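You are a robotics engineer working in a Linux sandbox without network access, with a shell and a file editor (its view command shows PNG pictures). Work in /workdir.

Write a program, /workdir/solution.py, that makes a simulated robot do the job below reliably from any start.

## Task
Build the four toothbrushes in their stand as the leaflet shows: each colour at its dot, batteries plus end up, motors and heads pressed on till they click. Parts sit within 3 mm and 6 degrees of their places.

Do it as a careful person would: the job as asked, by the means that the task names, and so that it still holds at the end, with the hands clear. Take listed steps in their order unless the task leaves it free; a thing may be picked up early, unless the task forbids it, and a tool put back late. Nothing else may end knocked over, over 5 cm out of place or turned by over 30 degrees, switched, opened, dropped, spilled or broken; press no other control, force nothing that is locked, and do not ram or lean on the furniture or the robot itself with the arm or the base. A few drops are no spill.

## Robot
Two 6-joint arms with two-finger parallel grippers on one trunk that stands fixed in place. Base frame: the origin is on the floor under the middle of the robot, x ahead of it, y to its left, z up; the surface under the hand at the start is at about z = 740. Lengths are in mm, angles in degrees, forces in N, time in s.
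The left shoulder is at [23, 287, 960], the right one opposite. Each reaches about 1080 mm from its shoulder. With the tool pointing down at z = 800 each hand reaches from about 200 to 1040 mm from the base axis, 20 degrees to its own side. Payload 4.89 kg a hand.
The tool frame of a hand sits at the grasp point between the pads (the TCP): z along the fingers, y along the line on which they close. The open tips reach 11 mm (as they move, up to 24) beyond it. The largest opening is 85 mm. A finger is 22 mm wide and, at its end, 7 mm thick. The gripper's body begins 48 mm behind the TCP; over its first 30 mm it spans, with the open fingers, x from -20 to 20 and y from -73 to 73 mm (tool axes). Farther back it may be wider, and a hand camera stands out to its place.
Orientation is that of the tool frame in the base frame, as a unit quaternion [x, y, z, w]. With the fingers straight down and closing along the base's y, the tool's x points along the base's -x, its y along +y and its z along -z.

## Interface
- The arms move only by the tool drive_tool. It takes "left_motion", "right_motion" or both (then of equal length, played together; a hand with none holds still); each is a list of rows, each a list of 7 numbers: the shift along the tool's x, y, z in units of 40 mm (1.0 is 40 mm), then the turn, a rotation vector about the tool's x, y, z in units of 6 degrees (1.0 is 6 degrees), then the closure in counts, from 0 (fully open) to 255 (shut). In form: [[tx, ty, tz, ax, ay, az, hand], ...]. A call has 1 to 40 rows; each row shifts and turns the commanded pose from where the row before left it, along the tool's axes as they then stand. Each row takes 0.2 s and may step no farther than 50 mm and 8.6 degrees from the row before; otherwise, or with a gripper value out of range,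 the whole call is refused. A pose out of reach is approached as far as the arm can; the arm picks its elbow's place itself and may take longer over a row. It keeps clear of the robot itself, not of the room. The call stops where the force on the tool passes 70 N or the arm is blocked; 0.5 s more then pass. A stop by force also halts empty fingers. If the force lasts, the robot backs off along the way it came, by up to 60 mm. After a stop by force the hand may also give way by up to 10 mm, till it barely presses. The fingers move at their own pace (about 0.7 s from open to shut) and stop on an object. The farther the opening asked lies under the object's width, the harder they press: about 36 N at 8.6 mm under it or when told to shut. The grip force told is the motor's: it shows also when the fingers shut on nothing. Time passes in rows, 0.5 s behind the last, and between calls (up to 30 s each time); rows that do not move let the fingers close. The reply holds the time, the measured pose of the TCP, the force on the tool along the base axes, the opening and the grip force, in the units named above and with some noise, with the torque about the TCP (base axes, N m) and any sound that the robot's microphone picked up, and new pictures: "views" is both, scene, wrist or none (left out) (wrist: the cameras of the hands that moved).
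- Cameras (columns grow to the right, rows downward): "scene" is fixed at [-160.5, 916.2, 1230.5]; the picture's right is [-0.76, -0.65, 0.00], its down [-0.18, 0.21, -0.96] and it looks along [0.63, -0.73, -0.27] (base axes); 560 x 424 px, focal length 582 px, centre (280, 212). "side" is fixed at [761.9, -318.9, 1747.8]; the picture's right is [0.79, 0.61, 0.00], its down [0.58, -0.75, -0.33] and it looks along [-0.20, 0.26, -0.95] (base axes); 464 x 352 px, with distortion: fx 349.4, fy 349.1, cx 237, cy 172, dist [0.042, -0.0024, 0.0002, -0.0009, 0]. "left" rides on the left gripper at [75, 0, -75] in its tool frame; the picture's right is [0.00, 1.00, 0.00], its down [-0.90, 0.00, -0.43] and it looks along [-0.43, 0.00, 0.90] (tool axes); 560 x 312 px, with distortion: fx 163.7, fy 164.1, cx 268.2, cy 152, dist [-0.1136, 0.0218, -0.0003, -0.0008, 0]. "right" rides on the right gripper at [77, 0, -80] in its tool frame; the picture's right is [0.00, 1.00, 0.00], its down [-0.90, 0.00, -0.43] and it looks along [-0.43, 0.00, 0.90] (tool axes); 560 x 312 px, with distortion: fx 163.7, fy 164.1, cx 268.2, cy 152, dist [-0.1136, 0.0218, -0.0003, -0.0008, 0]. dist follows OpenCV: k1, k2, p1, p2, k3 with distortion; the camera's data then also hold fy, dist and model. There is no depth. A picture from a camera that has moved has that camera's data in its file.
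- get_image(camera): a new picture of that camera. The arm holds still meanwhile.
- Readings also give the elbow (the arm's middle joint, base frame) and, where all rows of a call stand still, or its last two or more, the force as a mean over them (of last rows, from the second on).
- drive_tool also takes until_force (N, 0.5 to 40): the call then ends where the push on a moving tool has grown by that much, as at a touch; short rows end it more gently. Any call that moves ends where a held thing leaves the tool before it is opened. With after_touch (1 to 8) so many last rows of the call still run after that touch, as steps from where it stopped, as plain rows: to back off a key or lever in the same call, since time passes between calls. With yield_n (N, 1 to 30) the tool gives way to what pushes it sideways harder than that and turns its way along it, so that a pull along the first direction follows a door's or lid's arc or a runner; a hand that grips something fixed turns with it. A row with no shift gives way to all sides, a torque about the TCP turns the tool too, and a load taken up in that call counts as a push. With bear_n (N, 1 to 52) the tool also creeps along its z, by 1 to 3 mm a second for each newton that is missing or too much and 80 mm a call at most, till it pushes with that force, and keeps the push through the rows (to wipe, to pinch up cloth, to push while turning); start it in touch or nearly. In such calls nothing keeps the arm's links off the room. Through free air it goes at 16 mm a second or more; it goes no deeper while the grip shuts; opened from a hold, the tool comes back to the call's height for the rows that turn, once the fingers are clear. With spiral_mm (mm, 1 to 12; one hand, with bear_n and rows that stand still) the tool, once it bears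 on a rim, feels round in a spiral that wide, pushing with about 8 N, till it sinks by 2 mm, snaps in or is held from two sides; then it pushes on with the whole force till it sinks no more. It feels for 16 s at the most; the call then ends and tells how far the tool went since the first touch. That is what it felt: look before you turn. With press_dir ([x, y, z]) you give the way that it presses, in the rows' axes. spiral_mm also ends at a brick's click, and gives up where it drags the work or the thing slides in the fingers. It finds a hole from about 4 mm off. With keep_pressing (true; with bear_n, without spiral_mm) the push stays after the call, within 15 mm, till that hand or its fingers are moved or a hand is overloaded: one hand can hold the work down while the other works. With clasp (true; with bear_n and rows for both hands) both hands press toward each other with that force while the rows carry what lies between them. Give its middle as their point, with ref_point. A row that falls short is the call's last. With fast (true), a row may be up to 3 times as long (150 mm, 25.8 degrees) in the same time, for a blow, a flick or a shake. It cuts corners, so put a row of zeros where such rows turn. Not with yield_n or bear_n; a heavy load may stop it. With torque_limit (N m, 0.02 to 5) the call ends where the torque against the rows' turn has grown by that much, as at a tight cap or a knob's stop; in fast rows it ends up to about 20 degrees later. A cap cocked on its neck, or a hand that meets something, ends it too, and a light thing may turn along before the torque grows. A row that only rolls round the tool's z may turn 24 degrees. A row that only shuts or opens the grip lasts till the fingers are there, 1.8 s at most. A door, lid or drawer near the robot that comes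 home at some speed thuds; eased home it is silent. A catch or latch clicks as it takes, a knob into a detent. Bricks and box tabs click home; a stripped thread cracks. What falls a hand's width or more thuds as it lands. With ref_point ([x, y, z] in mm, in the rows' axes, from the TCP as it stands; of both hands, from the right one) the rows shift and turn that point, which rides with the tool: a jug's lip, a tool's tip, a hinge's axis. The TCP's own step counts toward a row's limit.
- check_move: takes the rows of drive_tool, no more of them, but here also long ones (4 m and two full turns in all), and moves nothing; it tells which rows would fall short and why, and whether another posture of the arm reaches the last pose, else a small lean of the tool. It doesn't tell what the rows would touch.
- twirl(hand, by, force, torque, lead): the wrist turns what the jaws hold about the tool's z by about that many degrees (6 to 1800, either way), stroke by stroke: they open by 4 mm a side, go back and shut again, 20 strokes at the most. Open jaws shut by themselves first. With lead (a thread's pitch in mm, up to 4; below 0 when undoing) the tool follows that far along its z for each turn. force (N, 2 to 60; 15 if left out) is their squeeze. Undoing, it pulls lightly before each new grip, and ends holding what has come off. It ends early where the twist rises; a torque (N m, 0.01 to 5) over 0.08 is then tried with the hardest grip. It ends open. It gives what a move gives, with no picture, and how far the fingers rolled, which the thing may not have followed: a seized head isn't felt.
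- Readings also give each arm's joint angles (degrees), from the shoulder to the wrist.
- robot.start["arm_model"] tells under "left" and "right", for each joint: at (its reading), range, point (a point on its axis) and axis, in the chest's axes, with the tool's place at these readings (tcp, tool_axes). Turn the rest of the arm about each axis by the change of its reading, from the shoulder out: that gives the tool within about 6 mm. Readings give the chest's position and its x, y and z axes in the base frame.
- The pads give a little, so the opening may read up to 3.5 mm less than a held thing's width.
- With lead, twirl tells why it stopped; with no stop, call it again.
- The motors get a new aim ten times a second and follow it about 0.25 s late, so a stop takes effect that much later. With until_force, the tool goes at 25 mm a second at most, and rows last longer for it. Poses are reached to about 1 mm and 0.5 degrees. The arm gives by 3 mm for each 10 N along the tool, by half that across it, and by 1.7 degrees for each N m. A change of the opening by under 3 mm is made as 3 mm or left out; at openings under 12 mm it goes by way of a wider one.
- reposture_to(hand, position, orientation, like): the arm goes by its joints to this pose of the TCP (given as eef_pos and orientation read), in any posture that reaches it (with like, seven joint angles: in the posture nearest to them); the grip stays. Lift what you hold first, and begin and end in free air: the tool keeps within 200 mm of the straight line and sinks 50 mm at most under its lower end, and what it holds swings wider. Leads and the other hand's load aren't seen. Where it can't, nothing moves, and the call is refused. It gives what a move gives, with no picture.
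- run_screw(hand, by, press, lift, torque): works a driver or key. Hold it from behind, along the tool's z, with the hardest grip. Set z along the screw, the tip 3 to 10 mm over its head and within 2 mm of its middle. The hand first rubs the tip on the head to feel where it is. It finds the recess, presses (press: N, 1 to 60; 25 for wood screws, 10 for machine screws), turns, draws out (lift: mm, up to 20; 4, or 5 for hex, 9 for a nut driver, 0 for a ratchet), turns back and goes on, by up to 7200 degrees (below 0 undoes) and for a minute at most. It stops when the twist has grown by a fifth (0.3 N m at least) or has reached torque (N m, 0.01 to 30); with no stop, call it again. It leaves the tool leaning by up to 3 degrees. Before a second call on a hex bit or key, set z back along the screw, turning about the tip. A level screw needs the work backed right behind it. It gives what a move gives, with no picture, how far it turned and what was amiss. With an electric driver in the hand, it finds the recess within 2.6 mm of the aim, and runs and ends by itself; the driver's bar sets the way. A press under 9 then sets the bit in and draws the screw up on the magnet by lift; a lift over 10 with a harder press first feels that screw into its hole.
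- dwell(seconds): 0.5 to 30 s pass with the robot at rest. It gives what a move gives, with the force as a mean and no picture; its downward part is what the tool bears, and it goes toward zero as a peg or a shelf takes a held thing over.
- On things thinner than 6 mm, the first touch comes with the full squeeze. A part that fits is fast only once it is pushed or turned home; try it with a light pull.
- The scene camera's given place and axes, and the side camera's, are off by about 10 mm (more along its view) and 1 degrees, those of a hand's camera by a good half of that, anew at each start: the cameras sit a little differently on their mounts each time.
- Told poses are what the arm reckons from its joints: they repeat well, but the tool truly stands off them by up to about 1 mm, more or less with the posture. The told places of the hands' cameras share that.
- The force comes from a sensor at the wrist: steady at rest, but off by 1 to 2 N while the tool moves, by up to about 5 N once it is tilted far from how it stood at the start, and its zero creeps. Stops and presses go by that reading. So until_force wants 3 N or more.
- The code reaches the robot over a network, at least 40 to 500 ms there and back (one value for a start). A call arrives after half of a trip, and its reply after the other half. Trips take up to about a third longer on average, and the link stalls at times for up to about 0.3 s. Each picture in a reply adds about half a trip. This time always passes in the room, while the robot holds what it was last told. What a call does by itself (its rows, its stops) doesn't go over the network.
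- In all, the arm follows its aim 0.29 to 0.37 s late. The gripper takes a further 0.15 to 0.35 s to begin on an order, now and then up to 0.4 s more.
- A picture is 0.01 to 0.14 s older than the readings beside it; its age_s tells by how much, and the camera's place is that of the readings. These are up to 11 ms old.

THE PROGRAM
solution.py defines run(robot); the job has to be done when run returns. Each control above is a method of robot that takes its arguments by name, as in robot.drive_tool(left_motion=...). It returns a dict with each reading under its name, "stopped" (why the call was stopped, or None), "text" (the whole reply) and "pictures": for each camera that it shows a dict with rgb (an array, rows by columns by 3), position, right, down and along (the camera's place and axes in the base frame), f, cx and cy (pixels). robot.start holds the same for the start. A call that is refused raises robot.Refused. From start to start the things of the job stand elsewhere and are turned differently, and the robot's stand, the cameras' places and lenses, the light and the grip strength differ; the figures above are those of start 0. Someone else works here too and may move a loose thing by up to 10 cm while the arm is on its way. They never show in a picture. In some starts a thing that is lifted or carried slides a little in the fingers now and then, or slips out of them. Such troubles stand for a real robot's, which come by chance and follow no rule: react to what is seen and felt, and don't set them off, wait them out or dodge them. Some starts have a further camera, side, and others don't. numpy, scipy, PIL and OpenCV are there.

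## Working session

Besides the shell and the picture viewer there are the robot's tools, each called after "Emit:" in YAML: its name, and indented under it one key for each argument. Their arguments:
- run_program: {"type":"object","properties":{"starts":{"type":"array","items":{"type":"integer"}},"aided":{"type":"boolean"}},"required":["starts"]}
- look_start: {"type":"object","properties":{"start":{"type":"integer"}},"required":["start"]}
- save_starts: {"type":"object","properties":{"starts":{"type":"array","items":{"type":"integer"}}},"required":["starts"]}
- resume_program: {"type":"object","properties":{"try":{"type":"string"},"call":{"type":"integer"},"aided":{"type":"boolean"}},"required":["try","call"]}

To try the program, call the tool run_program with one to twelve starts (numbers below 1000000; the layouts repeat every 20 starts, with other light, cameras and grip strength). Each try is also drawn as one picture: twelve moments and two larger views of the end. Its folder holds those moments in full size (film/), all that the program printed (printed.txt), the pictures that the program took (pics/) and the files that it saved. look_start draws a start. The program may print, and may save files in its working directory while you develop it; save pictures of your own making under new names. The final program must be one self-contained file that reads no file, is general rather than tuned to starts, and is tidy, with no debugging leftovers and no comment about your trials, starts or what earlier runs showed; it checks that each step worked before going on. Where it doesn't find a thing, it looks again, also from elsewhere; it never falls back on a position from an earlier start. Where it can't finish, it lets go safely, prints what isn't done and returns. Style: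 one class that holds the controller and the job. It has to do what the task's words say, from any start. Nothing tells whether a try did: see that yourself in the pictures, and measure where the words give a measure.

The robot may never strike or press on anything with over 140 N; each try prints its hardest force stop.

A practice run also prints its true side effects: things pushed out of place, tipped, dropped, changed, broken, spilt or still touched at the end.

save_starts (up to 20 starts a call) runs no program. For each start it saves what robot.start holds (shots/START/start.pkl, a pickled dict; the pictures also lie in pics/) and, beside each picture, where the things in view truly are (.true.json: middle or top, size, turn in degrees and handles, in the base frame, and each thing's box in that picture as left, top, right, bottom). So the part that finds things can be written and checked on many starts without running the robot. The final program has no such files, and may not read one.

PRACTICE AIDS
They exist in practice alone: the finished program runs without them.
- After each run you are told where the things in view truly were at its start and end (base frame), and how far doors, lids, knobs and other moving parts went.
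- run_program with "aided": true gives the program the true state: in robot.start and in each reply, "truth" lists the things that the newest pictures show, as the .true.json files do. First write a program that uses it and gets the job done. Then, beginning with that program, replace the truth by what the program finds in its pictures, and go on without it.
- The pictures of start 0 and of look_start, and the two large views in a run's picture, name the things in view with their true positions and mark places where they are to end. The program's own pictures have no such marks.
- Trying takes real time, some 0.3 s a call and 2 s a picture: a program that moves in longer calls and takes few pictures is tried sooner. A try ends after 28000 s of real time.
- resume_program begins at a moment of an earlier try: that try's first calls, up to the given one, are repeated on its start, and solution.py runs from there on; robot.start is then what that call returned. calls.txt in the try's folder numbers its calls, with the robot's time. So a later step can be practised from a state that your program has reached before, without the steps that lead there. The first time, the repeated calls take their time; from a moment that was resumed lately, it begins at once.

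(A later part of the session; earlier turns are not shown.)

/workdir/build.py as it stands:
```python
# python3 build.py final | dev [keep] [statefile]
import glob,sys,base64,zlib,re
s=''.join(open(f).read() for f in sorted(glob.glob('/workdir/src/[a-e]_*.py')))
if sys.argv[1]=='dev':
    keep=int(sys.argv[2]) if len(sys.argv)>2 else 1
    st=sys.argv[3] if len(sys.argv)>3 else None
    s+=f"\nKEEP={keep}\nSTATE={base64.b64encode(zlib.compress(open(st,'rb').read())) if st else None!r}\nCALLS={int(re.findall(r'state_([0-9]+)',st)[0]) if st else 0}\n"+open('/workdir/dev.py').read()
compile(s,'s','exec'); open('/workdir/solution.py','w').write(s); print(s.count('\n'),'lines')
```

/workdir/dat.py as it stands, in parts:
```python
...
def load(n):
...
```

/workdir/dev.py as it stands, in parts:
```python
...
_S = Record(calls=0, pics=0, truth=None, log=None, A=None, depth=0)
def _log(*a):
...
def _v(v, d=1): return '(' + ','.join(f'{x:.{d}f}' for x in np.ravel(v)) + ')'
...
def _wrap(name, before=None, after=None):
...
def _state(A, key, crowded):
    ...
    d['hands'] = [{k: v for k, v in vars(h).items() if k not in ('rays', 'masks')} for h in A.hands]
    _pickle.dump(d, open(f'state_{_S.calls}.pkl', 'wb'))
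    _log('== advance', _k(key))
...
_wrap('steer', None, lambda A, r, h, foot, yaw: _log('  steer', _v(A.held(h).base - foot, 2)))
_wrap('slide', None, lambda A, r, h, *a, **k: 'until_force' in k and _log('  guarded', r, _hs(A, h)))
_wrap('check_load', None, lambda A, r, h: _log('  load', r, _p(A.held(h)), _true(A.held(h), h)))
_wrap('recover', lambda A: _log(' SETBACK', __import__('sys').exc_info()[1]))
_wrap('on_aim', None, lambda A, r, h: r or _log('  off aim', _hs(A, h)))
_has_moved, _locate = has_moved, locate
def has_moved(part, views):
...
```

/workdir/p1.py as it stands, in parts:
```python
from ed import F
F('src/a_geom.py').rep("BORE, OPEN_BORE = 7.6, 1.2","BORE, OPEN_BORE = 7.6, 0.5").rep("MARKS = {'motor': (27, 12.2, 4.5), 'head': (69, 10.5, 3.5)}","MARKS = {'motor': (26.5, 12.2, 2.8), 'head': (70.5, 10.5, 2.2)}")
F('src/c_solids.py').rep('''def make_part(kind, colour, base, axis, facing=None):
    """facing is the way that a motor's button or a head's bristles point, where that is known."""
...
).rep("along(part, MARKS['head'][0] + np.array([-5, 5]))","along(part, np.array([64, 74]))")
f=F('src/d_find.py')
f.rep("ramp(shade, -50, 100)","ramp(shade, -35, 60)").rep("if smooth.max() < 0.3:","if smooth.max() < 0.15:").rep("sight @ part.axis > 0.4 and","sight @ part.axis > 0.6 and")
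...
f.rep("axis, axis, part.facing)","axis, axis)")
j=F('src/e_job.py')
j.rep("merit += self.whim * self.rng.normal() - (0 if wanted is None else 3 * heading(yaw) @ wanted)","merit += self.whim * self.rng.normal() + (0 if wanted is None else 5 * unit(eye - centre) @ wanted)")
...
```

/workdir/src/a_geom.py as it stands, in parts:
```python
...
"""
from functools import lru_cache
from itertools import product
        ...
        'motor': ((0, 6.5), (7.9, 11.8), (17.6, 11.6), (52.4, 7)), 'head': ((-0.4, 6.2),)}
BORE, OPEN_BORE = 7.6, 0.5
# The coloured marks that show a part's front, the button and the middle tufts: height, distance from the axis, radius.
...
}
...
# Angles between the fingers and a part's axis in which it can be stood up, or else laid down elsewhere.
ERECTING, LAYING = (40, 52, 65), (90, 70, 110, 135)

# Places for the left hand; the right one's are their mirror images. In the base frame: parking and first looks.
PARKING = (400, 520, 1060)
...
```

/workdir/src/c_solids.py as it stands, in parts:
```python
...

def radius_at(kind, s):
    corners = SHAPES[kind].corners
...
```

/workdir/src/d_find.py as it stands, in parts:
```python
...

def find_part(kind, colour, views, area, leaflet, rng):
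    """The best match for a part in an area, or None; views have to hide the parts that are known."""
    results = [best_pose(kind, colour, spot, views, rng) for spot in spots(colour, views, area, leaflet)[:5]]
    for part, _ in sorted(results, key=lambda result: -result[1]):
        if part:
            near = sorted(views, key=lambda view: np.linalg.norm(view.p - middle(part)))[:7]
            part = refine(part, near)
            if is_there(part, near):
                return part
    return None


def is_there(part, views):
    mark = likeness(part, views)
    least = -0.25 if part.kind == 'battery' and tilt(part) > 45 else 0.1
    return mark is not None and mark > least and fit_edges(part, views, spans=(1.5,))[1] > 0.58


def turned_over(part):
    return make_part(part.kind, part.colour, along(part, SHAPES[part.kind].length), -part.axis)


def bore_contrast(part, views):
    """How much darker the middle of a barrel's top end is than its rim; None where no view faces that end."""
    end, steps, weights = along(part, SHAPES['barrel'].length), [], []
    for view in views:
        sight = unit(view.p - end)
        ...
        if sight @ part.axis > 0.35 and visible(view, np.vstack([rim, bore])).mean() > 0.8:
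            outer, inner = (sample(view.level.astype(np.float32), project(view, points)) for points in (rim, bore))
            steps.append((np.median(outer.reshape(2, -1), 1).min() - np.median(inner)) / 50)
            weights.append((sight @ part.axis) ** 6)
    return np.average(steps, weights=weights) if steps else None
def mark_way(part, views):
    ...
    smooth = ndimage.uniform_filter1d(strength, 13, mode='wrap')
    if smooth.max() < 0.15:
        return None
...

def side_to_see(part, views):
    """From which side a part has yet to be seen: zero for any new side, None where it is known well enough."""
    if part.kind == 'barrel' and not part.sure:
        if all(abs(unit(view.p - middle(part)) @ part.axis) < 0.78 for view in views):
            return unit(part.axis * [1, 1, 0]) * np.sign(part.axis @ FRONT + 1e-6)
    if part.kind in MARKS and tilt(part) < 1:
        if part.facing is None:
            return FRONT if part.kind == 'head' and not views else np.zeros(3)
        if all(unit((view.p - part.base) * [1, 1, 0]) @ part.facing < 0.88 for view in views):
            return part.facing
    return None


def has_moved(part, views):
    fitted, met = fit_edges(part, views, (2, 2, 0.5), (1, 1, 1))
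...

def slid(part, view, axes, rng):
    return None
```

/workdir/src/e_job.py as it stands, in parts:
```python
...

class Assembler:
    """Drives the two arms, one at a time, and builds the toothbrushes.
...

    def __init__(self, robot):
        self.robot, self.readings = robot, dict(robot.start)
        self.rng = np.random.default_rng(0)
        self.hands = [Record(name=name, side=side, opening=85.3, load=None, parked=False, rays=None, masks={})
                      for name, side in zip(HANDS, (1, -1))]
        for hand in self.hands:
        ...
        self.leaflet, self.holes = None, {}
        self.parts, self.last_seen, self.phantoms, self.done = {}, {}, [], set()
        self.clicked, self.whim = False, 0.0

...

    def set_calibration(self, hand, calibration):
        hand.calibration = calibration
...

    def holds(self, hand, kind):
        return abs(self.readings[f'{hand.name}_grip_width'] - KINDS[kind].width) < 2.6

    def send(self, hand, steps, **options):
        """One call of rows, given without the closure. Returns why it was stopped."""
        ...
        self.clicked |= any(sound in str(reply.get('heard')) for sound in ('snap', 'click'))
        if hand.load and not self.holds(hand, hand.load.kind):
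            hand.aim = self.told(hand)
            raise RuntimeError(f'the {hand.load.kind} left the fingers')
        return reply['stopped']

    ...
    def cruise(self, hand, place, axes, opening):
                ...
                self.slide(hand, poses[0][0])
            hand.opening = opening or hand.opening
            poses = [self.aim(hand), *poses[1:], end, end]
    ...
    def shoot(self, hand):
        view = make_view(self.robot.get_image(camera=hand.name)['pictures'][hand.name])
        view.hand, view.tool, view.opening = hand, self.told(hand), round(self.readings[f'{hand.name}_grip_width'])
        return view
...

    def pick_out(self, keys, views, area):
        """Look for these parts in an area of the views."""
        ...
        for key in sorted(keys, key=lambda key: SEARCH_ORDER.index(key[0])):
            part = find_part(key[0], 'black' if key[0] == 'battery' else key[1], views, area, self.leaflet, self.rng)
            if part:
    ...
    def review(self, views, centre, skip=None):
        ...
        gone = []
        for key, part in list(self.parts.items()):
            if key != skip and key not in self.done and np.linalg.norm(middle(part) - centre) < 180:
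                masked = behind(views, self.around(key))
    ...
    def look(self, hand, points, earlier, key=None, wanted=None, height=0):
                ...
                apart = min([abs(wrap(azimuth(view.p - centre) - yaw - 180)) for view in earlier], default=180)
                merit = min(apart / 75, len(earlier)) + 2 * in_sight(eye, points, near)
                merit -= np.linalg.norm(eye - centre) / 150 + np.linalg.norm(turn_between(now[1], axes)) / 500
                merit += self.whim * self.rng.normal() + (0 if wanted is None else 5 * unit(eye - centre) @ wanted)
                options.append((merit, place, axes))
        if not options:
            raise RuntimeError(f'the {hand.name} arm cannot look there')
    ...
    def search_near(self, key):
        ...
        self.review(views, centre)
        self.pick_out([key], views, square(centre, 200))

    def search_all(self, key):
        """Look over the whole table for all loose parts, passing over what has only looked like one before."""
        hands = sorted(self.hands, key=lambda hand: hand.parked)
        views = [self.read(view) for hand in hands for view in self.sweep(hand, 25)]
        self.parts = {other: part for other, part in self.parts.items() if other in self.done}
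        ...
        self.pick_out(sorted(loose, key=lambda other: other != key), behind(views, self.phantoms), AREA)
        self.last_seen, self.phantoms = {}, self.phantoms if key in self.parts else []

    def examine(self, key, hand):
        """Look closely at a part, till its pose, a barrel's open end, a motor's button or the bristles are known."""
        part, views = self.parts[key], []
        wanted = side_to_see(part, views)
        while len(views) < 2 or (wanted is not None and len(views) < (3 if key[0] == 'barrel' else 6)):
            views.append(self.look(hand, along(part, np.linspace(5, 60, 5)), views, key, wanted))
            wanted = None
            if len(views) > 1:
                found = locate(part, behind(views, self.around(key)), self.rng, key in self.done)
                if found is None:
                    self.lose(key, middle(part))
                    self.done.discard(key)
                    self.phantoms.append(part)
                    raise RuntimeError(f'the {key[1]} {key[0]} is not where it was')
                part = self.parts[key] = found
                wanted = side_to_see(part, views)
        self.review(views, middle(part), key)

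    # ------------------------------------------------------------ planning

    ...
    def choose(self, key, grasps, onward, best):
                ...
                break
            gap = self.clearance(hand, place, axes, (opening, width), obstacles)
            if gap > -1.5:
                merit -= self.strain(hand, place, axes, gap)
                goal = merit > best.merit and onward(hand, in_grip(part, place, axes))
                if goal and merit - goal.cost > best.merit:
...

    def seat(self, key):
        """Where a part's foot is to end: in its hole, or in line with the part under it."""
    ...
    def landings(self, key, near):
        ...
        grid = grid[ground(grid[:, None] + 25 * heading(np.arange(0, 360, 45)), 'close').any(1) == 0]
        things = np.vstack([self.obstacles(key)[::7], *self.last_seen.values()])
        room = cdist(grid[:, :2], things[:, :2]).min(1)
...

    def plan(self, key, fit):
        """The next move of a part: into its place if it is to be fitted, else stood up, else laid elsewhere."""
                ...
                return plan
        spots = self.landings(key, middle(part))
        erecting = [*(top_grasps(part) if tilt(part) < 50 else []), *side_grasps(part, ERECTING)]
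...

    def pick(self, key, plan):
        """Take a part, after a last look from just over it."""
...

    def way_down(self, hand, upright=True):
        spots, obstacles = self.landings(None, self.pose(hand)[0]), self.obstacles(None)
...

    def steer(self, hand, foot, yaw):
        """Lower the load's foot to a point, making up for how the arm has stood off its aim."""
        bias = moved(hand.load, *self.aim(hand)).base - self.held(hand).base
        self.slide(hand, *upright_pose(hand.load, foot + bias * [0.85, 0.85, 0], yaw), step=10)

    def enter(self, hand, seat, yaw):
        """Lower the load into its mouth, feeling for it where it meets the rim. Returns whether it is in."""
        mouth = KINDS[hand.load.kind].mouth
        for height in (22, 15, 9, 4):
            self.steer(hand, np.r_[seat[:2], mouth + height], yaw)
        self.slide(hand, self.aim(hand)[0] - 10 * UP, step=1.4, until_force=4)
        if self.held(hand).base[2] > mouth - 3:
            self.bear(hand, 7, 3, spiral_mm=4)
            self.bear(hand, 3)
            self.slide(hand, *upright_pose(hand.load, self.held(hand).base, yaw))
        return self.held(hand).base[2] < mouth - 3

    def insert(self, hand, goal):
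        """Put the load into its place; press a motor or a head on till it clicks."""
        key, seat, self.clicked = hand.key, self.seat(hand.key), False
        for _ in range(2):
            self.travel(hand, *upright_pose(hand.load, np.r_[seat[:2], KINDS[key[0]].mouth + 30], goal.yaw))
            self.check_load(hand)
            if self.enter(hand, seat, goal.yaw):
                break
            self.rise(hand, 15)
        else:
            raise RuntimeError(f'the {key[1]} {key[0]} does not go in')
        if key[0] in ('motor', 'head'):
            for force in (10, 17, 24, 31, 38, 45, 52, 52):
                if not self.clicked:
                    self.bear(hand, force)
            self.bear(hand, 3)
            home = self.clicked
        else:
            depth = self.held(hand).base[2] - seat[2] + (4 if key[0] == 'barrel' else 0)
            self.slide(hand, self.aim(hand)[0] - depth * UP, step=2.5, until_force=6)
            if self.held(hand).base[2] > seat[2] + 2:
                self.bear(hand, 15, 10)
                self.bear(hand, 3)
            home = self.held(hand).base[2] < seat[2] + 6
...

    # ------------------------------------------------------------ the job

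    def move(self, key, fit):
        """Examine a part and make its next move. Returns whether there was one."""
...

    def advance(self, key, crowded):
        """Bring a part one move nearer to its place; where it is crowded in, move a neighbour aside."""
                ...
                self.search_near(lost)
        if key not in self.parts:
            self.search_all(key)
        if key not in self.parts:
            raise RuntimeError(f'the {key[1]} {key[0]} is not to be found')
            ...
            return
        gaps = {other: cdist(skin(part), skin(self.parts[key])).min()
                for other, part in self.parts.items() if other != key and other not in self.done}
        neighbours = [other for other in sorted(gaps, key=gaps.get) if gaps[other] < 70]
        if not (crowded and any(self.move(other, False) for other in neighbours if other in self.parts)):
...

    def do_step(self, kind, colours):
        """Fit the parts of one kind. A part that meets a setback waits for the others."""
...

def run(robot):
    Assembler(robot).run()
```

```bash
cd /workdir && cat > p2.py <<'EOF'
from ed import F
F('src/a_geom.py').rep("BORE, OPEN_BORE = 7.6, 0.5","BORE, OPEN_BORE = 7.6, 0.7").rep("from functools import lru_cache","from collections import Counter\nfrom functools import lru_cache")
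F('src/c_solids.py').rep('''def radius_at(kind, s):''','''def mounted(part):
    """Whether a part sits on top of a barrel or a motor."""
    return min(part.base[2], middle(part)[2]) > 65 and tilt(part) < 10


def radius_at(kind, s):''')
f=F('src/d_find.py')
f.span("def find_part(","def turned_over",'''def find_part(kind, colour, views, area, leaflet, rng):
    """The best match for a part in an area, or None; views have to hide the parts that are known."""
    found = []
    for spot in spots(colour, views, area, leaflet)[:6]:
        part, mark = best_pose(kind, colour, spot, views, rng)
        if part:
            near = sorted(views, key=lambda view: np.linalg.norm(view.p - middle(part)))[:7]
            part = refine(part, near)
            if is_there(part, near):
                found.append((mark + edges_met(part, near), part))
    return max(found, key=lambda result: result[0])[1] if found else None


def edges_met(part, views):
    return fit_edges(part, views, spans=(1.5,))[1]


def is_there(part, views):
    """Whether views show a loose part that rests on the ground in this pose."""
    mark, met = likeness(part, views), edges_met(part, views)
    least = -0.25 if part.kind == 'battery' and (tilt(part) > 45 or met > 0.75) else 0.1
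    resting = abs(height_over_ground(part.kind, part.base[None], part.axis[None])[0]) < 3.5
    return resting and mark is not None and mark > least and met > 0.58


''')
f.rep("if smooth.max() < 0.15:","if smooth.max() < 0.2:")
f.span("def side_to_see(","def has_moved",'''def side_to_see(part, views):
    """From where a part has yet to be seen: zero for any new side, None where it is known well enough."""
    if part.kind == 'barrel' and not part.sure:
        if all(abs(unit(view.p - middle(part)) @ part.axis) < 0.78 for view in views):
            return unit(part.axis * [1, 1, 0]) * np.sign(part.axis @ FRONT + 1e-6)
    if part.kind in MARKS and tilt(part) < 1:
        if part.facing is None:
            return unit(FRONT + UP) if part.kind == 'head' and not views else np.zeros(3)
        if all(unit((view.p - part.base) * [1, 1, 0]) @ part.facing < 0.88 for view in views):
            return unit(part.facing + UP)
    return None


''')
f.s=f.s[:f.s.index("def slid(")].rstrip('\n')+'\n'; f.save()

j=F('src/e_job.py')
j.rep("opening=85.3, load=None, parked=False, rays=None, masks={})\n                      for","opening=85.3, load=None, parked=False, rays=None, masks={})\n                      for")
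j.rep('''        self.parts, self.last_seen, self.phantoms, self.done = {}, {}, [], set()
''','''        self.parts, self.last_seen, self.done, self.effort = {}, {}, set(), Counter()
        self.phantoms, self.taken_spots, self.failed_grasps = [], [], []
''')
j.span("    def holds(self","    def send(",'''    def width(self, hand):
        return self.readings[f'{hand.name}_grip_width']

''')
j.span("        if hand.load and not self.holds(hand, hand.load.kind):\n            hand.aim","        return reply['stopped']",'''        if hand.load and abs(self.width(hand) - hand.width) > 2:
            hand.aim, hand.width = self.told(hand), self.width(hand)
            raise RuntimeError(f'the {hand.load.kind} has slipped')
''')
j.rep("round(self.readings[f'{hand.name}_grip_width'])","round(self.width(hand))")
j.rep('''    def pick_out(self''','''    def loose(self):
        return [key for key, part in self.parts.items() if key not in self.done and not mounted(part)]

    def pick_out(self''')
j.rep('''        for key, part in list(self.parts.items()):
            if key != skip and key not in self.done and np.linalg.norm(middle(part) - centre) < 180:''','''        for key in self.loose():
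            part = self.parts[key]
            if key != skip and np.linalg.norm(middle(part) - centre) < 180:''')
j.span("                merit = min(apart / 75, len(earlier)) + 2","                options.append((merit, place, axes))\n        if not options",'''                merit = 7 * unit(eye - centre) @ wanted if np.any(wanted) else min(apart / 75, len(earlier))
                merit += 2 * in_sight(eye, points, near) + self.whim * self.rng.normal()
                merit -= np.linalg.norm(eye - centre) / 150 + np.linalg.norm(turn_between(now[1], axes)) / 500
''')
j.rep('''        self.pick_out([key], views, square(centre, 200))

''','''        self.pick_out([key], views, square(centre, 200))
        if key not in self.parts and key[0] in MARKS and self.ready(key):
            if np.linalg.norm((centre - self.seat(key))[:2]) < 25:
                self.parts[key] = make_part(*key, self.seat(key) + (8 if key[0] == 'head' else 1.5) * UP, UP)

''')
j.span("        hands = sorted(self.hands, key=lambda hand: hand.parked)","        self.last_seen, self.phantoms = {}",'''        self.effort[key] += 4
        hands = sorted(self.hands, key=lambda hand: hand.parked)
        views = [self.read(view) for hand in hands for view in self.sweep(hand, 25)]
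        for other in self.loose():
            del self.parts[other]
        missing = [other for other in product(KINDS, COLOURS) if other not in self.done and other not in self.parts]
        self.pick_out(sorted(missing, key=lambda other: other != key), behind(views, self.phantoms), AREA)
''')
j.span("        part, views = self.parts[key], []","        self.review(views, middle(part), key)",'''        part, views = self.parts[key], []
        most = 3 if key[0] == 'barrel' else 2 if key[0] == 'head' and key in self.done else 6
        wanted = side_to_see(part, views)
        while len(views) < 2 or wanted is not None and len(views) < most:
            lower = np.linspace(5, 60, 5) if tilt(part) > 1 else np.linspace(20, 60, 5)
            views.append(self.look(hand, along(part, lower), views, key, wanted, 30 * (part.base[2] > 110)))
            wanted = None
            if len(views) > 1:
                found = locate(part, behind(views, self.around(key)), self.rng, key not in self.loose())
                if found is None:
                    self.lose(key, middle(part))
                    self.done.discard(key)
                    self.phantoms.append(part)
                    raise RuntimeError(f'the {key[1]} {key[0]} is not where it was')
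                part = self.parts[key] = found
                wanted = side_to_see(part, views)
'''.replace('''            lower = np.linspace(5, 60, 5) if tilt(part) > 1 else np.linspace(20, 60, 5)
            views.append(self.look(hand, along(part, lower), views, key, wanted, 30 * (part.base[2] > 110)))
''','''            height = 40 if part.base[2] > 110 else 0
            views.append(self.look(hand, along(part, np.linspace(5, 60, 5)), views, key, wanted, height))
'''))
j.rep('''            gap = self.clearance(hand, place, axes, (opening, width), obstacles)
            if gap > -1.5:
                merit -= self.strain(hand, place, axes, gap)
''','''            gap = self.clearance(hand, place, axes, (opening, width), obstacles)
            if gap > -1.5:
                merit -= self.strain(hand, place, axes, gap) + 1.5 * self.failures(hand, place, axes)
''')
j.rep('''    def seat(self, key):''','''    def failures(self, hand, place, axes):
        """How often a grasp like this one has failed."""
        return sum(plan.hand is hand and np.linalg.norm(plan.place - place) < 15
                   and np.linalg.norm(turn_between(plan.axes, axes)) < 9 for plan in self.failed_grasps)

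    def ready(self, key):
        """Whether the earlier steps of a part's brush are done."""
        return all((kind, key[1]) in self.done for kind in list(KINDS)[:list(KINDS).index(key[0])])

    def seat(self, key):''')
j.rep("*self.last_seen.values()])","*self.last_seen.values(), *self.taken_spots])")
j.span("    def plan(self, key, fit):","        spots = self.landings(key, middle(part))",'''    def plan_fitting(self, key):
        """How to take a standing part from the top and bring it into its place."""
        others = np.vstack([skin(part) for (_, colour), part in self.parts.items() if colour != key[1]] + [FAR])
        return self.choose(key, top_grasps(self.parts[key]), lambda hand, load: self.seating(key, hand, load, others),
                           NO_PLAN)

    def plan(self, key, fit):
        """The next move of a part: into its place if it is to be fitted, else stood up, else laid elsewhere."""
        part, obstacles, plan = self.parts[key], self.obstacles(key), NO_PLAN
        if fit and tilt(part) < 1 and (part.facing is not None or part.kind not in MARKS):
            plan = self.plan_fitting(key)
            if plan.goal:
                return plan
''')
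F('src/a_geom.py').rep("ERECTING, LAYING = (40, 52, 65), (90, 70, 110, 135)\n","ERECTING, LAYING = (40, 52, 65), (90, 70, 110, 135)\nNO_PLAN = Record(merit=-12, goal=None)\n")
j.span("    def pick(self, key, plan):","    def way_down(",'''    def take(self, key, plan):
        """Close the fingers on a part, after a last look from just over it."""
        hand, part, out = plan.hand, self.parts[key], way_out(plan.axes)
        self.failed_grasps.append(plan)
        self.travel(hand, plan.place + APPROACH * out, plan.axes, plan.opening)
        if self.slide(hand, plan.place + APPROACH * out, step=5, until_force=5):
            raise RuntimeError('something is in the way of the fingers')
        if not mounted(part) and has_moved(part, behind([self.read(self.shoot(hand))], self.around(key))):
            raise RuntimeError(f'the {key[1]} {key[0]} has moved')
        bias = self.aim(hand)[0] - self.pose(hand)[0]
        if self.slide(hand, plan.place + 0.7 * bias, step=4, until_force=4):
            if (self.pose(hand)[0] - plan.place) @ out > 2:
                raise RuntimeError('something is in the way of the fingers')
        self.grip(hand, 0)
        if abs(self.width(hand) - KINDS[key[0]].width) > 2.6:
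            self.grip(hand, plan.opening)
            raise RuntimeError(f'the fingers missed the {key[1]} {key[0]}')
        self.failed_grasps.pop()
        hand.key, hand.width, hand.load = key, self.width(hand), in_grip(self.parts.pop(key), *self.pose(hand))

    def let_go(self, hand, margin):
        """Open the fingers by a margin and draw them clear of the part."""
        part, hand.load = self.held(hand), None
        self.parts[hand.key] = part
        self.grip(hand, KINDS[part.kind].width + margin)
        self.rise(hand, APPROACH)

    def put_down(self, hand, goal):
        """Set the load down on the board, by touch. One that has slid in the fingers touches early."""
        place, axes = (upright_pose if goal.upright else lying_pose)(hand.load, goal.spot, goal.yaw)
        self.travel(hand, place, axes)
        if not self.slide(hand, place + 8 * UP, step=5, until_force=4):
            self.slide(hand, place - 8 * UP, step=1.6, until_force=3)
        if self.pose(hand)[0][2] > place[2] + 38:
            self.taken_spots.append(goal.spot)
            raise RuntimeError('the spot is not free')
        self.let_go(hand, 12)

''')
j.span("    def way_down(","    # ------------------------------------------------------------ the job",'''    def steer(self, hand, foot, yaw):
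        """Bring the load's foot to a point, making up for how the arm has stood off its aim."""
        bias = moved(hand.load, *self.aim(hand)).base - self.held(hand).base
        if self.slide(hand, *upright_pose(hand.load, foot + bias * [0.85, 0.85, 0], yaw), step=5, until_force=6):
            raise RuntimeError(f'the {hand.load.kind} touches too early')

    def enter(self, hand, seat, yaw):
        """Lower the load into its mouth, feeling for it where it meets the rim."""
        kind = hand.load.kind
        mouth = np.r_[seat[:2], KINDS[kind].mouth]
        self.travel(hand, *upright_pose(hand.load, mouth + 30 * UP, yaw))
        for height in (22, 15, 9):
            self.steer(hand, mouth + height * UP, yaw)
        probes = [np.zeros(3)] + (list(2 * heading(yaw + np.array([0, 180, 60, 240, 120, 300]))) if kind == 'head' else [])
        for offset in probes:
            self.steer(hand, mouth + offset + 4 * UP, yaw)
            self.slide(hand, self.aim(hand)[0] - 10 * UP, step=1.4, until_force=4)
            if self.held(hand).base[2] < mouth[2] - 3:
                return
            if kind == 'head':
                self.rise(hand, 7)
        if kind != 'head':
            self.bear(hand, 7, 3, spiral_mm=4)
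            self.bear(hand, 3)
            self.slide(hand, *upright_pose(hand.load, self.held(hand).base, yaw))
        if self.held(hand).base[2] > mouth[2] - 3:
            raise RuntimeError(f'the {kind} does not go in')

    def press(self, hand, key, lowest):
        """Press harder and harder till a part clicks home, or till the hand sinks under a height."""
        self.clicked = False
        for force in (10, 17, 24, 31, 38, 45, 52, 52):
            self.bear(hand, force)
            if self.clicked or self.pose(hand)[0][2] < lowest:
                break
        self.bear(hand, 3)
        if self.clicked:
            self.done.add(key)

    def insert(self, hand, goal):
        """Put the load into its place: a barrel down to the floor, a battery to where it drops, the others pressed."""
        key, seat = hand.key, self.seat(hand.key)
        self.enter(hand, seat, goal.yaw)
        depth = self.held(hand).base[2] - seat[2]
        if key[0] in MARKS:
            self.press(hand, key, self.pose(hand)[0][2] - depth - 3.5)
        else:
            self.slide(hand, self.aim(hand)[0] - (depth + 4 * (key[0] == 'barrel')) * UP, step=2.5, until_force=6)
            if self.held(hand).base[2] > seat[2] + 2:
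                self.bear(hand, 15, 10)
                self.bear(hand, 3)
            if self.held(hand).base[2] > seat[2] + 6:
                raise RuntimeError(f'the {key[0]} does not go home')
            self.done.add(key)
        self.let_go(hand, 8)
        if key[0] == 'battery':
            del self.parts[key]
        else:
            self.parts[key].base[2] = seat[2]

    def turn_to_front(self, key):
        """Turn a part where it sits, till its button or its bristles face the front."""
        plan = self.plan_fitting(key)
        if plan.goal is None:
            raise RuntimeError(f'the {key[1]} {key[0]} cannot be turned')
        hand = plan.hand
        self.take(key, plan)
        self.slide(hand, *upright_pose(hand.load, self.held(hand).base, plan.goal.yaw))
        self.let_go(hand, 8)

    def press_from_top(self, key, hand):
        """Press a part that sits in its place home with the tips of the shut fingers."""
        part, axes = self.parts[key], attitude()
        place = along(part, SHAPES[key[0]].length + finger_reach(0)) + [0, 3 * (key[0] == 'motor'), 0]
        self.travel(hand, place + 15 * UP, axes, 0.01)
        self.grip(hand, 0)
        if self.slide(hand, place - 6 * UP, step=2.5, until_force=4):
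            self.press(hand, key, place[2] - 16)
        self.rise(hand, 25)
        if key not in self.done:
            raise RuntimeError(f'the {key[1]} {key[0]} does not click')

    def unload(self, hand, anywhere):
        """Set down what a hand still holds after a setback: on a free spot, or else right under the hand."""
        self.grip(hand, 0)
        if self.width(hand) < 2.5:
            self.lose(hand.key, middle(self.held(hand)))
            hand.load = None
        elif anywhere:
            self.slide(hand, self.aim(hand)[0] - (self.held(hand).base[2] + 40) * UP, step=4, until_force=4)
            self.let_go(hand, 12)
        else:
            self.rise(hand, 40)
            spots, obstacles = self.landings(None, self.pose(hand)[0]), self.obstacles(None)
            goals = (self.setting_down(hand, hand.load, upright, spots, obstacles) for upright in (True, False))
            goal = next(filter(None, goals), None)
            if goal:
                self.put_down(hand, goal)

    def recover(self):
        """After a setback: leave both hands empty and clear of the work."""
        for hand, attempt in product(self.hands, range(6)):
            try:
                if hand.load:
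                    self.unload(hand, attempt > 3)
                elif self.pose(hand)[0][2] < FLOOR:
                    self.rise(hand, 40)
            except RuntimeError as setback:
                print(f'Setback: {setback}.')
        if any(hand.load for hand in self.hands):
            raise RuntimeError('a part cannot be set down')

''')
j.span("    def move(self, key, fit):","    def advance(",'''    def settle(self, key, hand):
        """Check a part that sits in its place; turn it to the front and press it home where that is lacking."""
        for turns_left in (2, 1, 0):
            self.examine(key, hand)
            facing = self.parts[key].facing
            fast = key[0] == 'head' and key in self.done
            if fast or not turns_left or facing is None or angle_between(facing, FRONT) < 3.5:
                break
            self.turn_to_front(key)
        if key not in self.done:
            self.press_from_top(key, hand)
            self.examine(key, hand)

    def move(self, key, fit):
        """Examine a part and make its next move. Returns whether there was one."""
        part = self.parts[key]
        hand = self.nearest_hand(middle(part), *([self.seat(key)] if fit and tilt(part) < 10 else []))
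        if mounted(part):
            self.settle(key, hand)
            return True
        self.examine(key, hand)
        plan = self.plan(key, fit)
        if plan.goal and plan.hand is not hand:
            self.examine(key, plan.hand)
            plan = self.plan(key, fit)
        if plan.goal is None:
            return False
        self.take(key, plan)
        self.rise(plan.hand, 25)
        if plan.goal.spot is None:
            self.insert(plan.hand, plan.goal)
            self.settle(('barrel', key[1]) if key[0] == 'battery' else key, plan.hand)
        else:
            self.put_down(plan.hand, plan.goal)
        return True

''')
j.rep('''        gaps = {other: cdist(skin(part), skin(self.parts[key])).min()
                for other, part in self.parts.items() if other != key and other not in self.done}
''','''        gaps = {other: cdist(skin(self.parts[other]), skin(self.parts[key])).min()
                for other in self.loose() if other != key}
''')
j.span("    def do_step(","def run(robot):",'''    def do_step(self, kind):
        """Fit the parts of one kind. A part that meets a setback waits for the others."""
        setbacks, key, failed = Counter(), None, False
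        while True:
            left = [key for key in product([kind], COLOURS)
                    if key not in self.done and self.ready(key) and self.effort[key] < PATIENCE]
            if not left:
                return
            if failed or key not in left or key not in self.parts or tilt(self.parts[key]) > 1:
                key = max(left, key=lambda key: self.ease(key) - 2 * setbacks[key])
            self.effort[key] += 1
            self.whim = 0.15 * min(max(setbacks[key] - 1, 0), 3)
            try:
                self.advance(key, setbacks[key] > 1)
                failed = False
            except RuntimeError as setback:
                print(f'Setback: {setback}.')
                setbacks[key], failed = setbacks[key] + 1, True
                self.recover()

    def run(self):
        try:
            self.get_bearings()
            for kind in KINDS:
                self.do_step(kind)
            for hand in self.hands:
                self.park(hand)
        except RuntimeError as setback:
            print(f'Stopped: {setback}.')
        missing = [f'{colour} {kind}' for kind, colour in product(KINDS, COLOURS) if (kind, colour) not in self.done]
        print(f'Not fitted: {", ".join(missing)}.' if missing else 'All four toothbrushes are built.')


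''')
F('src/a_geom.py').rep("NO_PLAN = Record(merit=-12, goal=None)\n","NO_PLAN = Record(merit=-12, goal=None)\n# How many moves one part may take before it is given up.\nPATIENCE = 22\n")
j.rep("hand.opening = opening or hand.opening","hand.opening = hand.opening if opening is None else opening").rep("axes, 0.01)","axes, 0)")
d=F('dev.py')
d.span("_wrap('check_load'","_wrap('recover'","""for _n in ('turn_to_front', 'press_from_top'): _wrap(_n, lambda A, key, *a, _n=_n: _log(' ', _n, _k(key)))
_wrap('unload', lambda A, h, anywhere: _log('  unload', anywhere, _hs(A, h)))
_wrap('enter', None, lambda A, r, h, *a: _log('  entered', _hs(A, h)))
""")
d.rep("'until_force' in k and _log(","'until_force' in k and _tb.extract_stack()[-3].name != 'steer' and _log(")
d.rep("    _pickle.dump(d, open(f'state_","    d['failed_grasps'] = []\n    _pickle.dump(d, open(f'state_")
EOF
python3 p2.py && python3 build.py dev 1 && python3 -m pyflakes solution.py 2>&1 | head; grep -n "holds(\|check_load\|self.pick(" src/*.py t_plan.py; python3 t_find.py $(seq 100 109) > a.txt & python3 t_find.py $(seq 110 119) > b.txt; wait; cat a.txt b.txt | cut -c1-200
```

```text
1822 lines
python3.13: No module named pyflakes
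t_plan.py:17:    def holds(s,h,k): return True
t_plan.py:49:    def check_load(s,h): s.pics+=1; return False
100  barrelred NONE
107  batteryblack NONE
118  batteryblack NONE
```

```bash
cd /workdir && cat > t10.py <<'EOF'
from rv import *
R={0:[],1:[]}
for run in sorted(glob.glob('/workdir/runs/014_*')):
    D=index(run)
    for n,d in D.items():
        if d['why'] not in('check_load','pick','sweep','look'): continue
        P=d['parts']; L=d['load']
        nb=sum(k[0]=='battery' for k in P)
        full=nb==0 and not(L and L.kind=='battery') and any(p.kind=='motor' and p.base[2]>60 for p in P.values()) and not (L and L.kind=='barrel')
        empty=nb==4
        if not(full or empty): continue
        eye=to_bench(d['cal'],*d['told'])[0]; v=None
        for k,p in P.items():
            if k[0]!='barrel' or abs(p.base[0])>3 or abs(p.base[1])>95 or tilt(p)>1: continue
            m=P.get(('motor',k[1]))
            if m is not None and m.base[2]>60: continue
            top=np.r_[p.base[:2],72]
            if unit(eye-top)[2]<.85 or np.linalg.norm(eye-top)>230: continue
            v=v or view(run,n)
            pts=top+np.vstack([r*heading(np.arange(0,360,45.)) for r in (1,3)])
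            if visible(behind([v],[L and moved(L,*v.tool)] if L else [])[0],pts).mean()<.9: continue
            R[int(full)].append((np.median(sample(v.level.astype(np.float32),project(v,pts)))/50,unit(eye-top)[2]))
for k,r in R.items():
    r=np.array(r); print(k,len(r),np.percentile(r[:,0],[0,5,25,50,75,95,100]).round(2),'steep',np.percentile(r[r[:,1]>.93,0],[0,5,50,95,100]).round(2))
EOF
python3 t10.py
```

```text
0 34 [-2.54 -2.46 -2.12 -1.67 -1.25 -0.92 -0.73] steep [-2.54 -2.54 -2.13 -1.66 -1.65]
1 79 [-1.63 -1.16 -0.35  0.13  0.54  0.6   0.78] steep [-1.63 -1.2   0.19  0.61  0.78]
```

```bash
cd /workdir && cat > p3.py <<'EOF'
from ed import F
j=F('src/e_job.py')
j.span("        if key not in self.parts and key[0] in MARKS and self.ready(key):","    def search_all(",'''        if key[0] == 'battery' and key not in self.parts and self.ready(key) and self.battery_inside(key):
            self.done.add(key)

    def battery_inside(self, key):
        """Whether a look down its barrel shows the bright end of a battery."""
        end = np.r_[self.seat(key)[:2], BATTERY_END]
        hand = self.nearest_hand(end)
        self.travel(hand, end + 130 * UP - attitude() @ CAMERA, attitude(), 85.3)
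        return brightness(self.read(self.shoot(hand)), end + 3 * heading(np.arange(0, 360, 45))) > -1.3

''')
j.span("            part = find_part(key[0]","            if part:\n                self.parts[key], views",'''            part = key[0] in MARKS and self.ready(key) and find_mounted(*key, self.seat(key), views)
            part = part or find_part(key[0], 'black' if key[0] == 'battery' else key[1], views, area, self.leaflet, self.rng)
''')
j.rep('''        if key not in self.parts:
            self.search_all(key)
''','''        if key in self.done:
            return
        if key not in self.parts:
            self.search_all(key)
''')
j.rep('''        elif anywhere:
''','''        elif hand.key in self.done or mounted(self.held(hand)) and hand.turning:
            self.let_go(hand, 8)
        elif anywhere:
'''.replace(" or mounted(self.held(hand)) and hand.turning",""))
j.rep("            for kind in KINDS:\n                self.do_step(kind)","            for kind in 2 * list(KINDS):\n                self.do_step(kind)")
f=F('src/d_find.py')
f.rep('''def edges_met(''','''def find_mounted(kind, colour, seat, views):
    """A motor or a head that has fallen into its place, or None."""
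    part = refine(make_part(kind, colour, seat + (8 if kind == 'head' else 1.5) * UP, UP), views)
    return part if mounted(part) and (likeness(part, views) or 0) > 0.35 and edges_met(part, views) > 0.4 else None


def edges_met(''')
f.rep('''def bore_contrast(''','''def brightness(view, points):
    """The median brightness at points, as the logarithm of its ratio to the board's."""
    return np.median(sample(view.level.astype(np.float32), project(view, points)), axis=-1) / 50


def bore_contrast(''')
f.span("            outer, inner = (sample(view.level","            weights.append",'''            steps.append(brightness(view, rim.reshape(2, -1, 3)).min() - brightness(view, bore))
''')
F('src/a_geom.py').rep("BORE, OPEN_BORE = 7.6, 0.7","# A barrel's bore, how much darker than its rim an open end looks, and the height of a fitted battery's top.\nBORE, OPEN_BORE, BATTERY_END = 7.6, 0.7, 72")
d=F('dev.py')
d.rep("_has_moved, _locate =",'''_wrap('battery_inside', None, lambda A, r, key: _log('  inside', _k(key), r))
if FAULTS:
    def _drop(A, h, why):
        _log(' FAULT', why, _k(h.key), _v(A.held(h).base)); _S.faults[h.key] += 1
        A.robot.drive_tool(**{h.name + '_motion': [[0] * 6 + [round(np.interp(h.width + 14, *OPENINGS))]]})
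        A.grip(h, 0)
    _drive, _steer, _press, _seating = Assembler.drive, Assembler.steer, Assembler.press, Assembler.seating
    def drive(A, h, poses, **k):
        if h.load and len(poses) > 6 and not k and not _S.faults[h.key] and _S.rng.random() < FAULTS:
            _drive(A, h, poses[:_S.rng.integers(2, len(poses))]); _drop(A, h, 'travel')
        return _drive(A, h, poses, **k)
    def steer(A, h, foot, yaw):
        _steer(A, h, foot, yaw)
        if foot[2] - KINDS[h.load.kind].mouth < 5 and not _S.faults[h.key] and _S.rng.random() < FAULTS * 1.5: _drop(A, h, 'seat')
    def press(A, h, key, lowest):
        if h.load and _S.rng.random() < FAULTS * 1.5:
            _log(' FAULT weak', _k(key)); A.bear(h, 8); A.bear(h, 3); return
        _press(A, h, key, lowest)
    def seating(A, key, h, load, obstacles):
        g = _seating(A, key, h, load, obstacles)
        if g and key == ('motor', _S.askew) and not mounted(A.parts[key]): g.yaw += 9
        return g
    Assembler.drive, Assembler.steer, Assembler.press, Assembler.seating = drive, steer, press, seating
_has_moved, _locate =''')
d.rep("def run(robot):\n    try:","def run(robot):\n    _S.rng = np.random.default_rng(int(abs(sum(robot.start['left_eef_pos']) + sum(robot.start['right_eef_pos'])) * 10) + int(robot.start['pictures']['scene']['rgb'].sum()) if 'scene' in robot.start['pictures'] else 0); _S.faults = Counter(); _S.askew = COLOURS[_S.rng.integers(4)]\n    try:")
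d.rep("_wrap('recover',","_wrap('insert', None, lambda A, r, h, g: h.key[0] == 'battery' and FAULTS and A.battery_inside(h.key))\n_wrap('recover',")
F('build.py').rep('\\nKEEP={keep}\\n','\\nKEEP={keep}\\nFAULTS={os.environ.get(\'FAULTS\',0)}\\n').rep("import glob,","import os,glob,")
EOF
python3 p3.py && FAULTS=0.14 python3 build.py dev 1 && cat > lint.py <<'EOF'
import ast,builtins,sys,glob
s=''.join(open(f).read() for f in sorted(glob.glob('/workdir/src/[a-e]_*.py'))); T=ast.parse(s)
g={}; exec(s,g)
import symtable
def walk(t):
    for x in t.get_symbols():
        if x.is_global() and x.is_referenced() and x.get_name() not in g and not hasattr(builtins,x.get_name()): print('undefined',x.get_name(),t.get_name())
    for c in t.get_children(): walk(c)
walk(symtable.symtable(s,'s','exec'))
import re
for n in [n for n in g if not n.startswith('__')]+[n for n in vars(g['Assembler']) if not n.startswith('__')]:
    if len(re.findall(r'\b'+n+r'\b',s))<2: print('unused',n)
A=g['Assembler']; attrs=set(re.findall(r'self\.(\w+)',s)); init=set(re.findall(r'self\.(\w+)',s[s.index('def __init__'):s.index('def set_calibration')]))
print('unknown attrs',[a for a in attrs if not hasattr(A,a) and a not in init],'long',[i+1 for i,l in enumerate(s.split('\n')) if len(l)>124])
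EOF
python3 lint.py; sed -n 8,62p t_plan.py | cut -c1-170
```

```text
1870 lines
undefined y top
undefined hole top
undefined k top
undefined kind top
unknown attrs [] long [1258]
    def __init__(s,start): s.start=start; s.r=dict(start); s.rows=0; s.P={h:(np.array(start[h+'_eef_pos']),Rotation.from_quat(start[h+'_orientation']).as_matrix()) for h 
    def drive_tool(s,**k):
        h='left' if 'left_motion' in k else 'right'; p,R=s.P[h]; assert len(k[h+'_motion'])<=40
        for r in k[h+'_motion']:
            assert np.linalg.norm(r[:3])*40<=50 and np.linalg.norm(r[3:6])*6<=8.6,r
            p=p+R@np.array(r[:3])*40; R=R@turn(r[3:6],6); s.rows+=1
        s.rows+=3; s.P[h]=(p,R); s.r[h+'_eef_pos']=p; s.r[h+'_orientation']=Rotation.from_matrix(R).as_quat(); s.r['stopped']=None
        return s.r
class Dry(Assembler):
    def holds(s,h,k): return True
    def shoot(s,h):
        p,R=s.pose(h); s.pics+=1; return Record(p=p+R@CAMERA)
    def read(s,v): return v
    def get_bearings(s):
        for h in s.hands: s.set_calibration(h,cals[s.n][h.name]); s.sweep(h,0)
        s.leaflet,parts=pickle.load(open(f'v/parts{s.n}.pkl','rb')); s.holes=dict(zip(COLOURS,HOLES)); k=0
        for p in parts:
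            if p.bad: continue
            if p.kind=='barrel' and tilt(p)>45 and p.axis[0]<0: p=turned_over(p)
            if p.kind=='battery': s.parts['battery',COLOURS[k]]=p; k+=1
            else: s.parts[p.kind,p.colour]=p
        for key in product(KINDS,COLOURS):
            if key not in s.parts: s.parts[key]=make_part(key[0],key[1],(124,322,-12) if key[0]=='barrel' else (10,398,-12),UP)
    def examine(s,key,hand):
        p=s.parts[key]; V=[]
        g=height_over_ground(p.kind,p.base[None],p.axis[None])[0]
        if g<-5 and key not in s.done: p.base[2]-=g
        for _ in range(2): V.append(s.look(hand,along(p,np.linspace(5,45,5)),V,key))
        if tilt(p)<5:
            p.axis=UP.copy()
            if p.facing is None and p.kind in('motor','head'): p.facing=FRONT if p.kind=='head' else heading(s.rng.uniform(0,360))
        s.lk.append((round(np.linalg.norm(V[0].p-middle(p))),round(np.linalg.norm(V[1].p-middle(p)))))
        return V
    def plan(s,key,fit):
        t=time.time(); P=super().plan(key,fit); p=s.parts[key]; t=time.time()-t
        if sys._getframe(1).f_code.co_name=='ease': return P
        if P.goal is None: s.out+=f' [{key[0][:3]}{key[1][0]} NONE {t:.0f}s]'; return P
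        g=s.clearance(P.hand,P.place,P.axes,(P.opening,KINDS[p.kind].width),s.obstacles(key))
        what='fit' if not hasattr(P.goal,'spot') else 'up' if P.goal.upright else 'lay'
        if P.merit<-2.5 or t>3: s.out+=f' [{key[0][:3]}{key[1][0]} {what} {P.hand.name[0]} m{P.merit:.1f} sl{angle_between(P.axes[:,2],-p.axis):.0f} r{np.degrees(np.arcsi
        return P
    def check_load(s,h): s.pics+=1; return False
    def enter(s,h,seat,yaw): s.slide(h,*upright_pose(h.load,seat,yaw)); s.clicked=True; return True
behind=lambda v,p:v
has_moved=lambda p,v:False
for n in map(int,sys.argv[1:]):
    t=time.time(); R=Stub(load(n)['start']); A=Dry(R); A.n=n; A.out=''; A.pics=0; A.lk=[]
    A.run(); print(n,A.out,f'| sim {R.rows*.2:.0f}s pics {A.pics} cpu {time.time()-t:.0f}s lookdist {np.percentile(A.lk,[50,90,100])}',flush=True)
```

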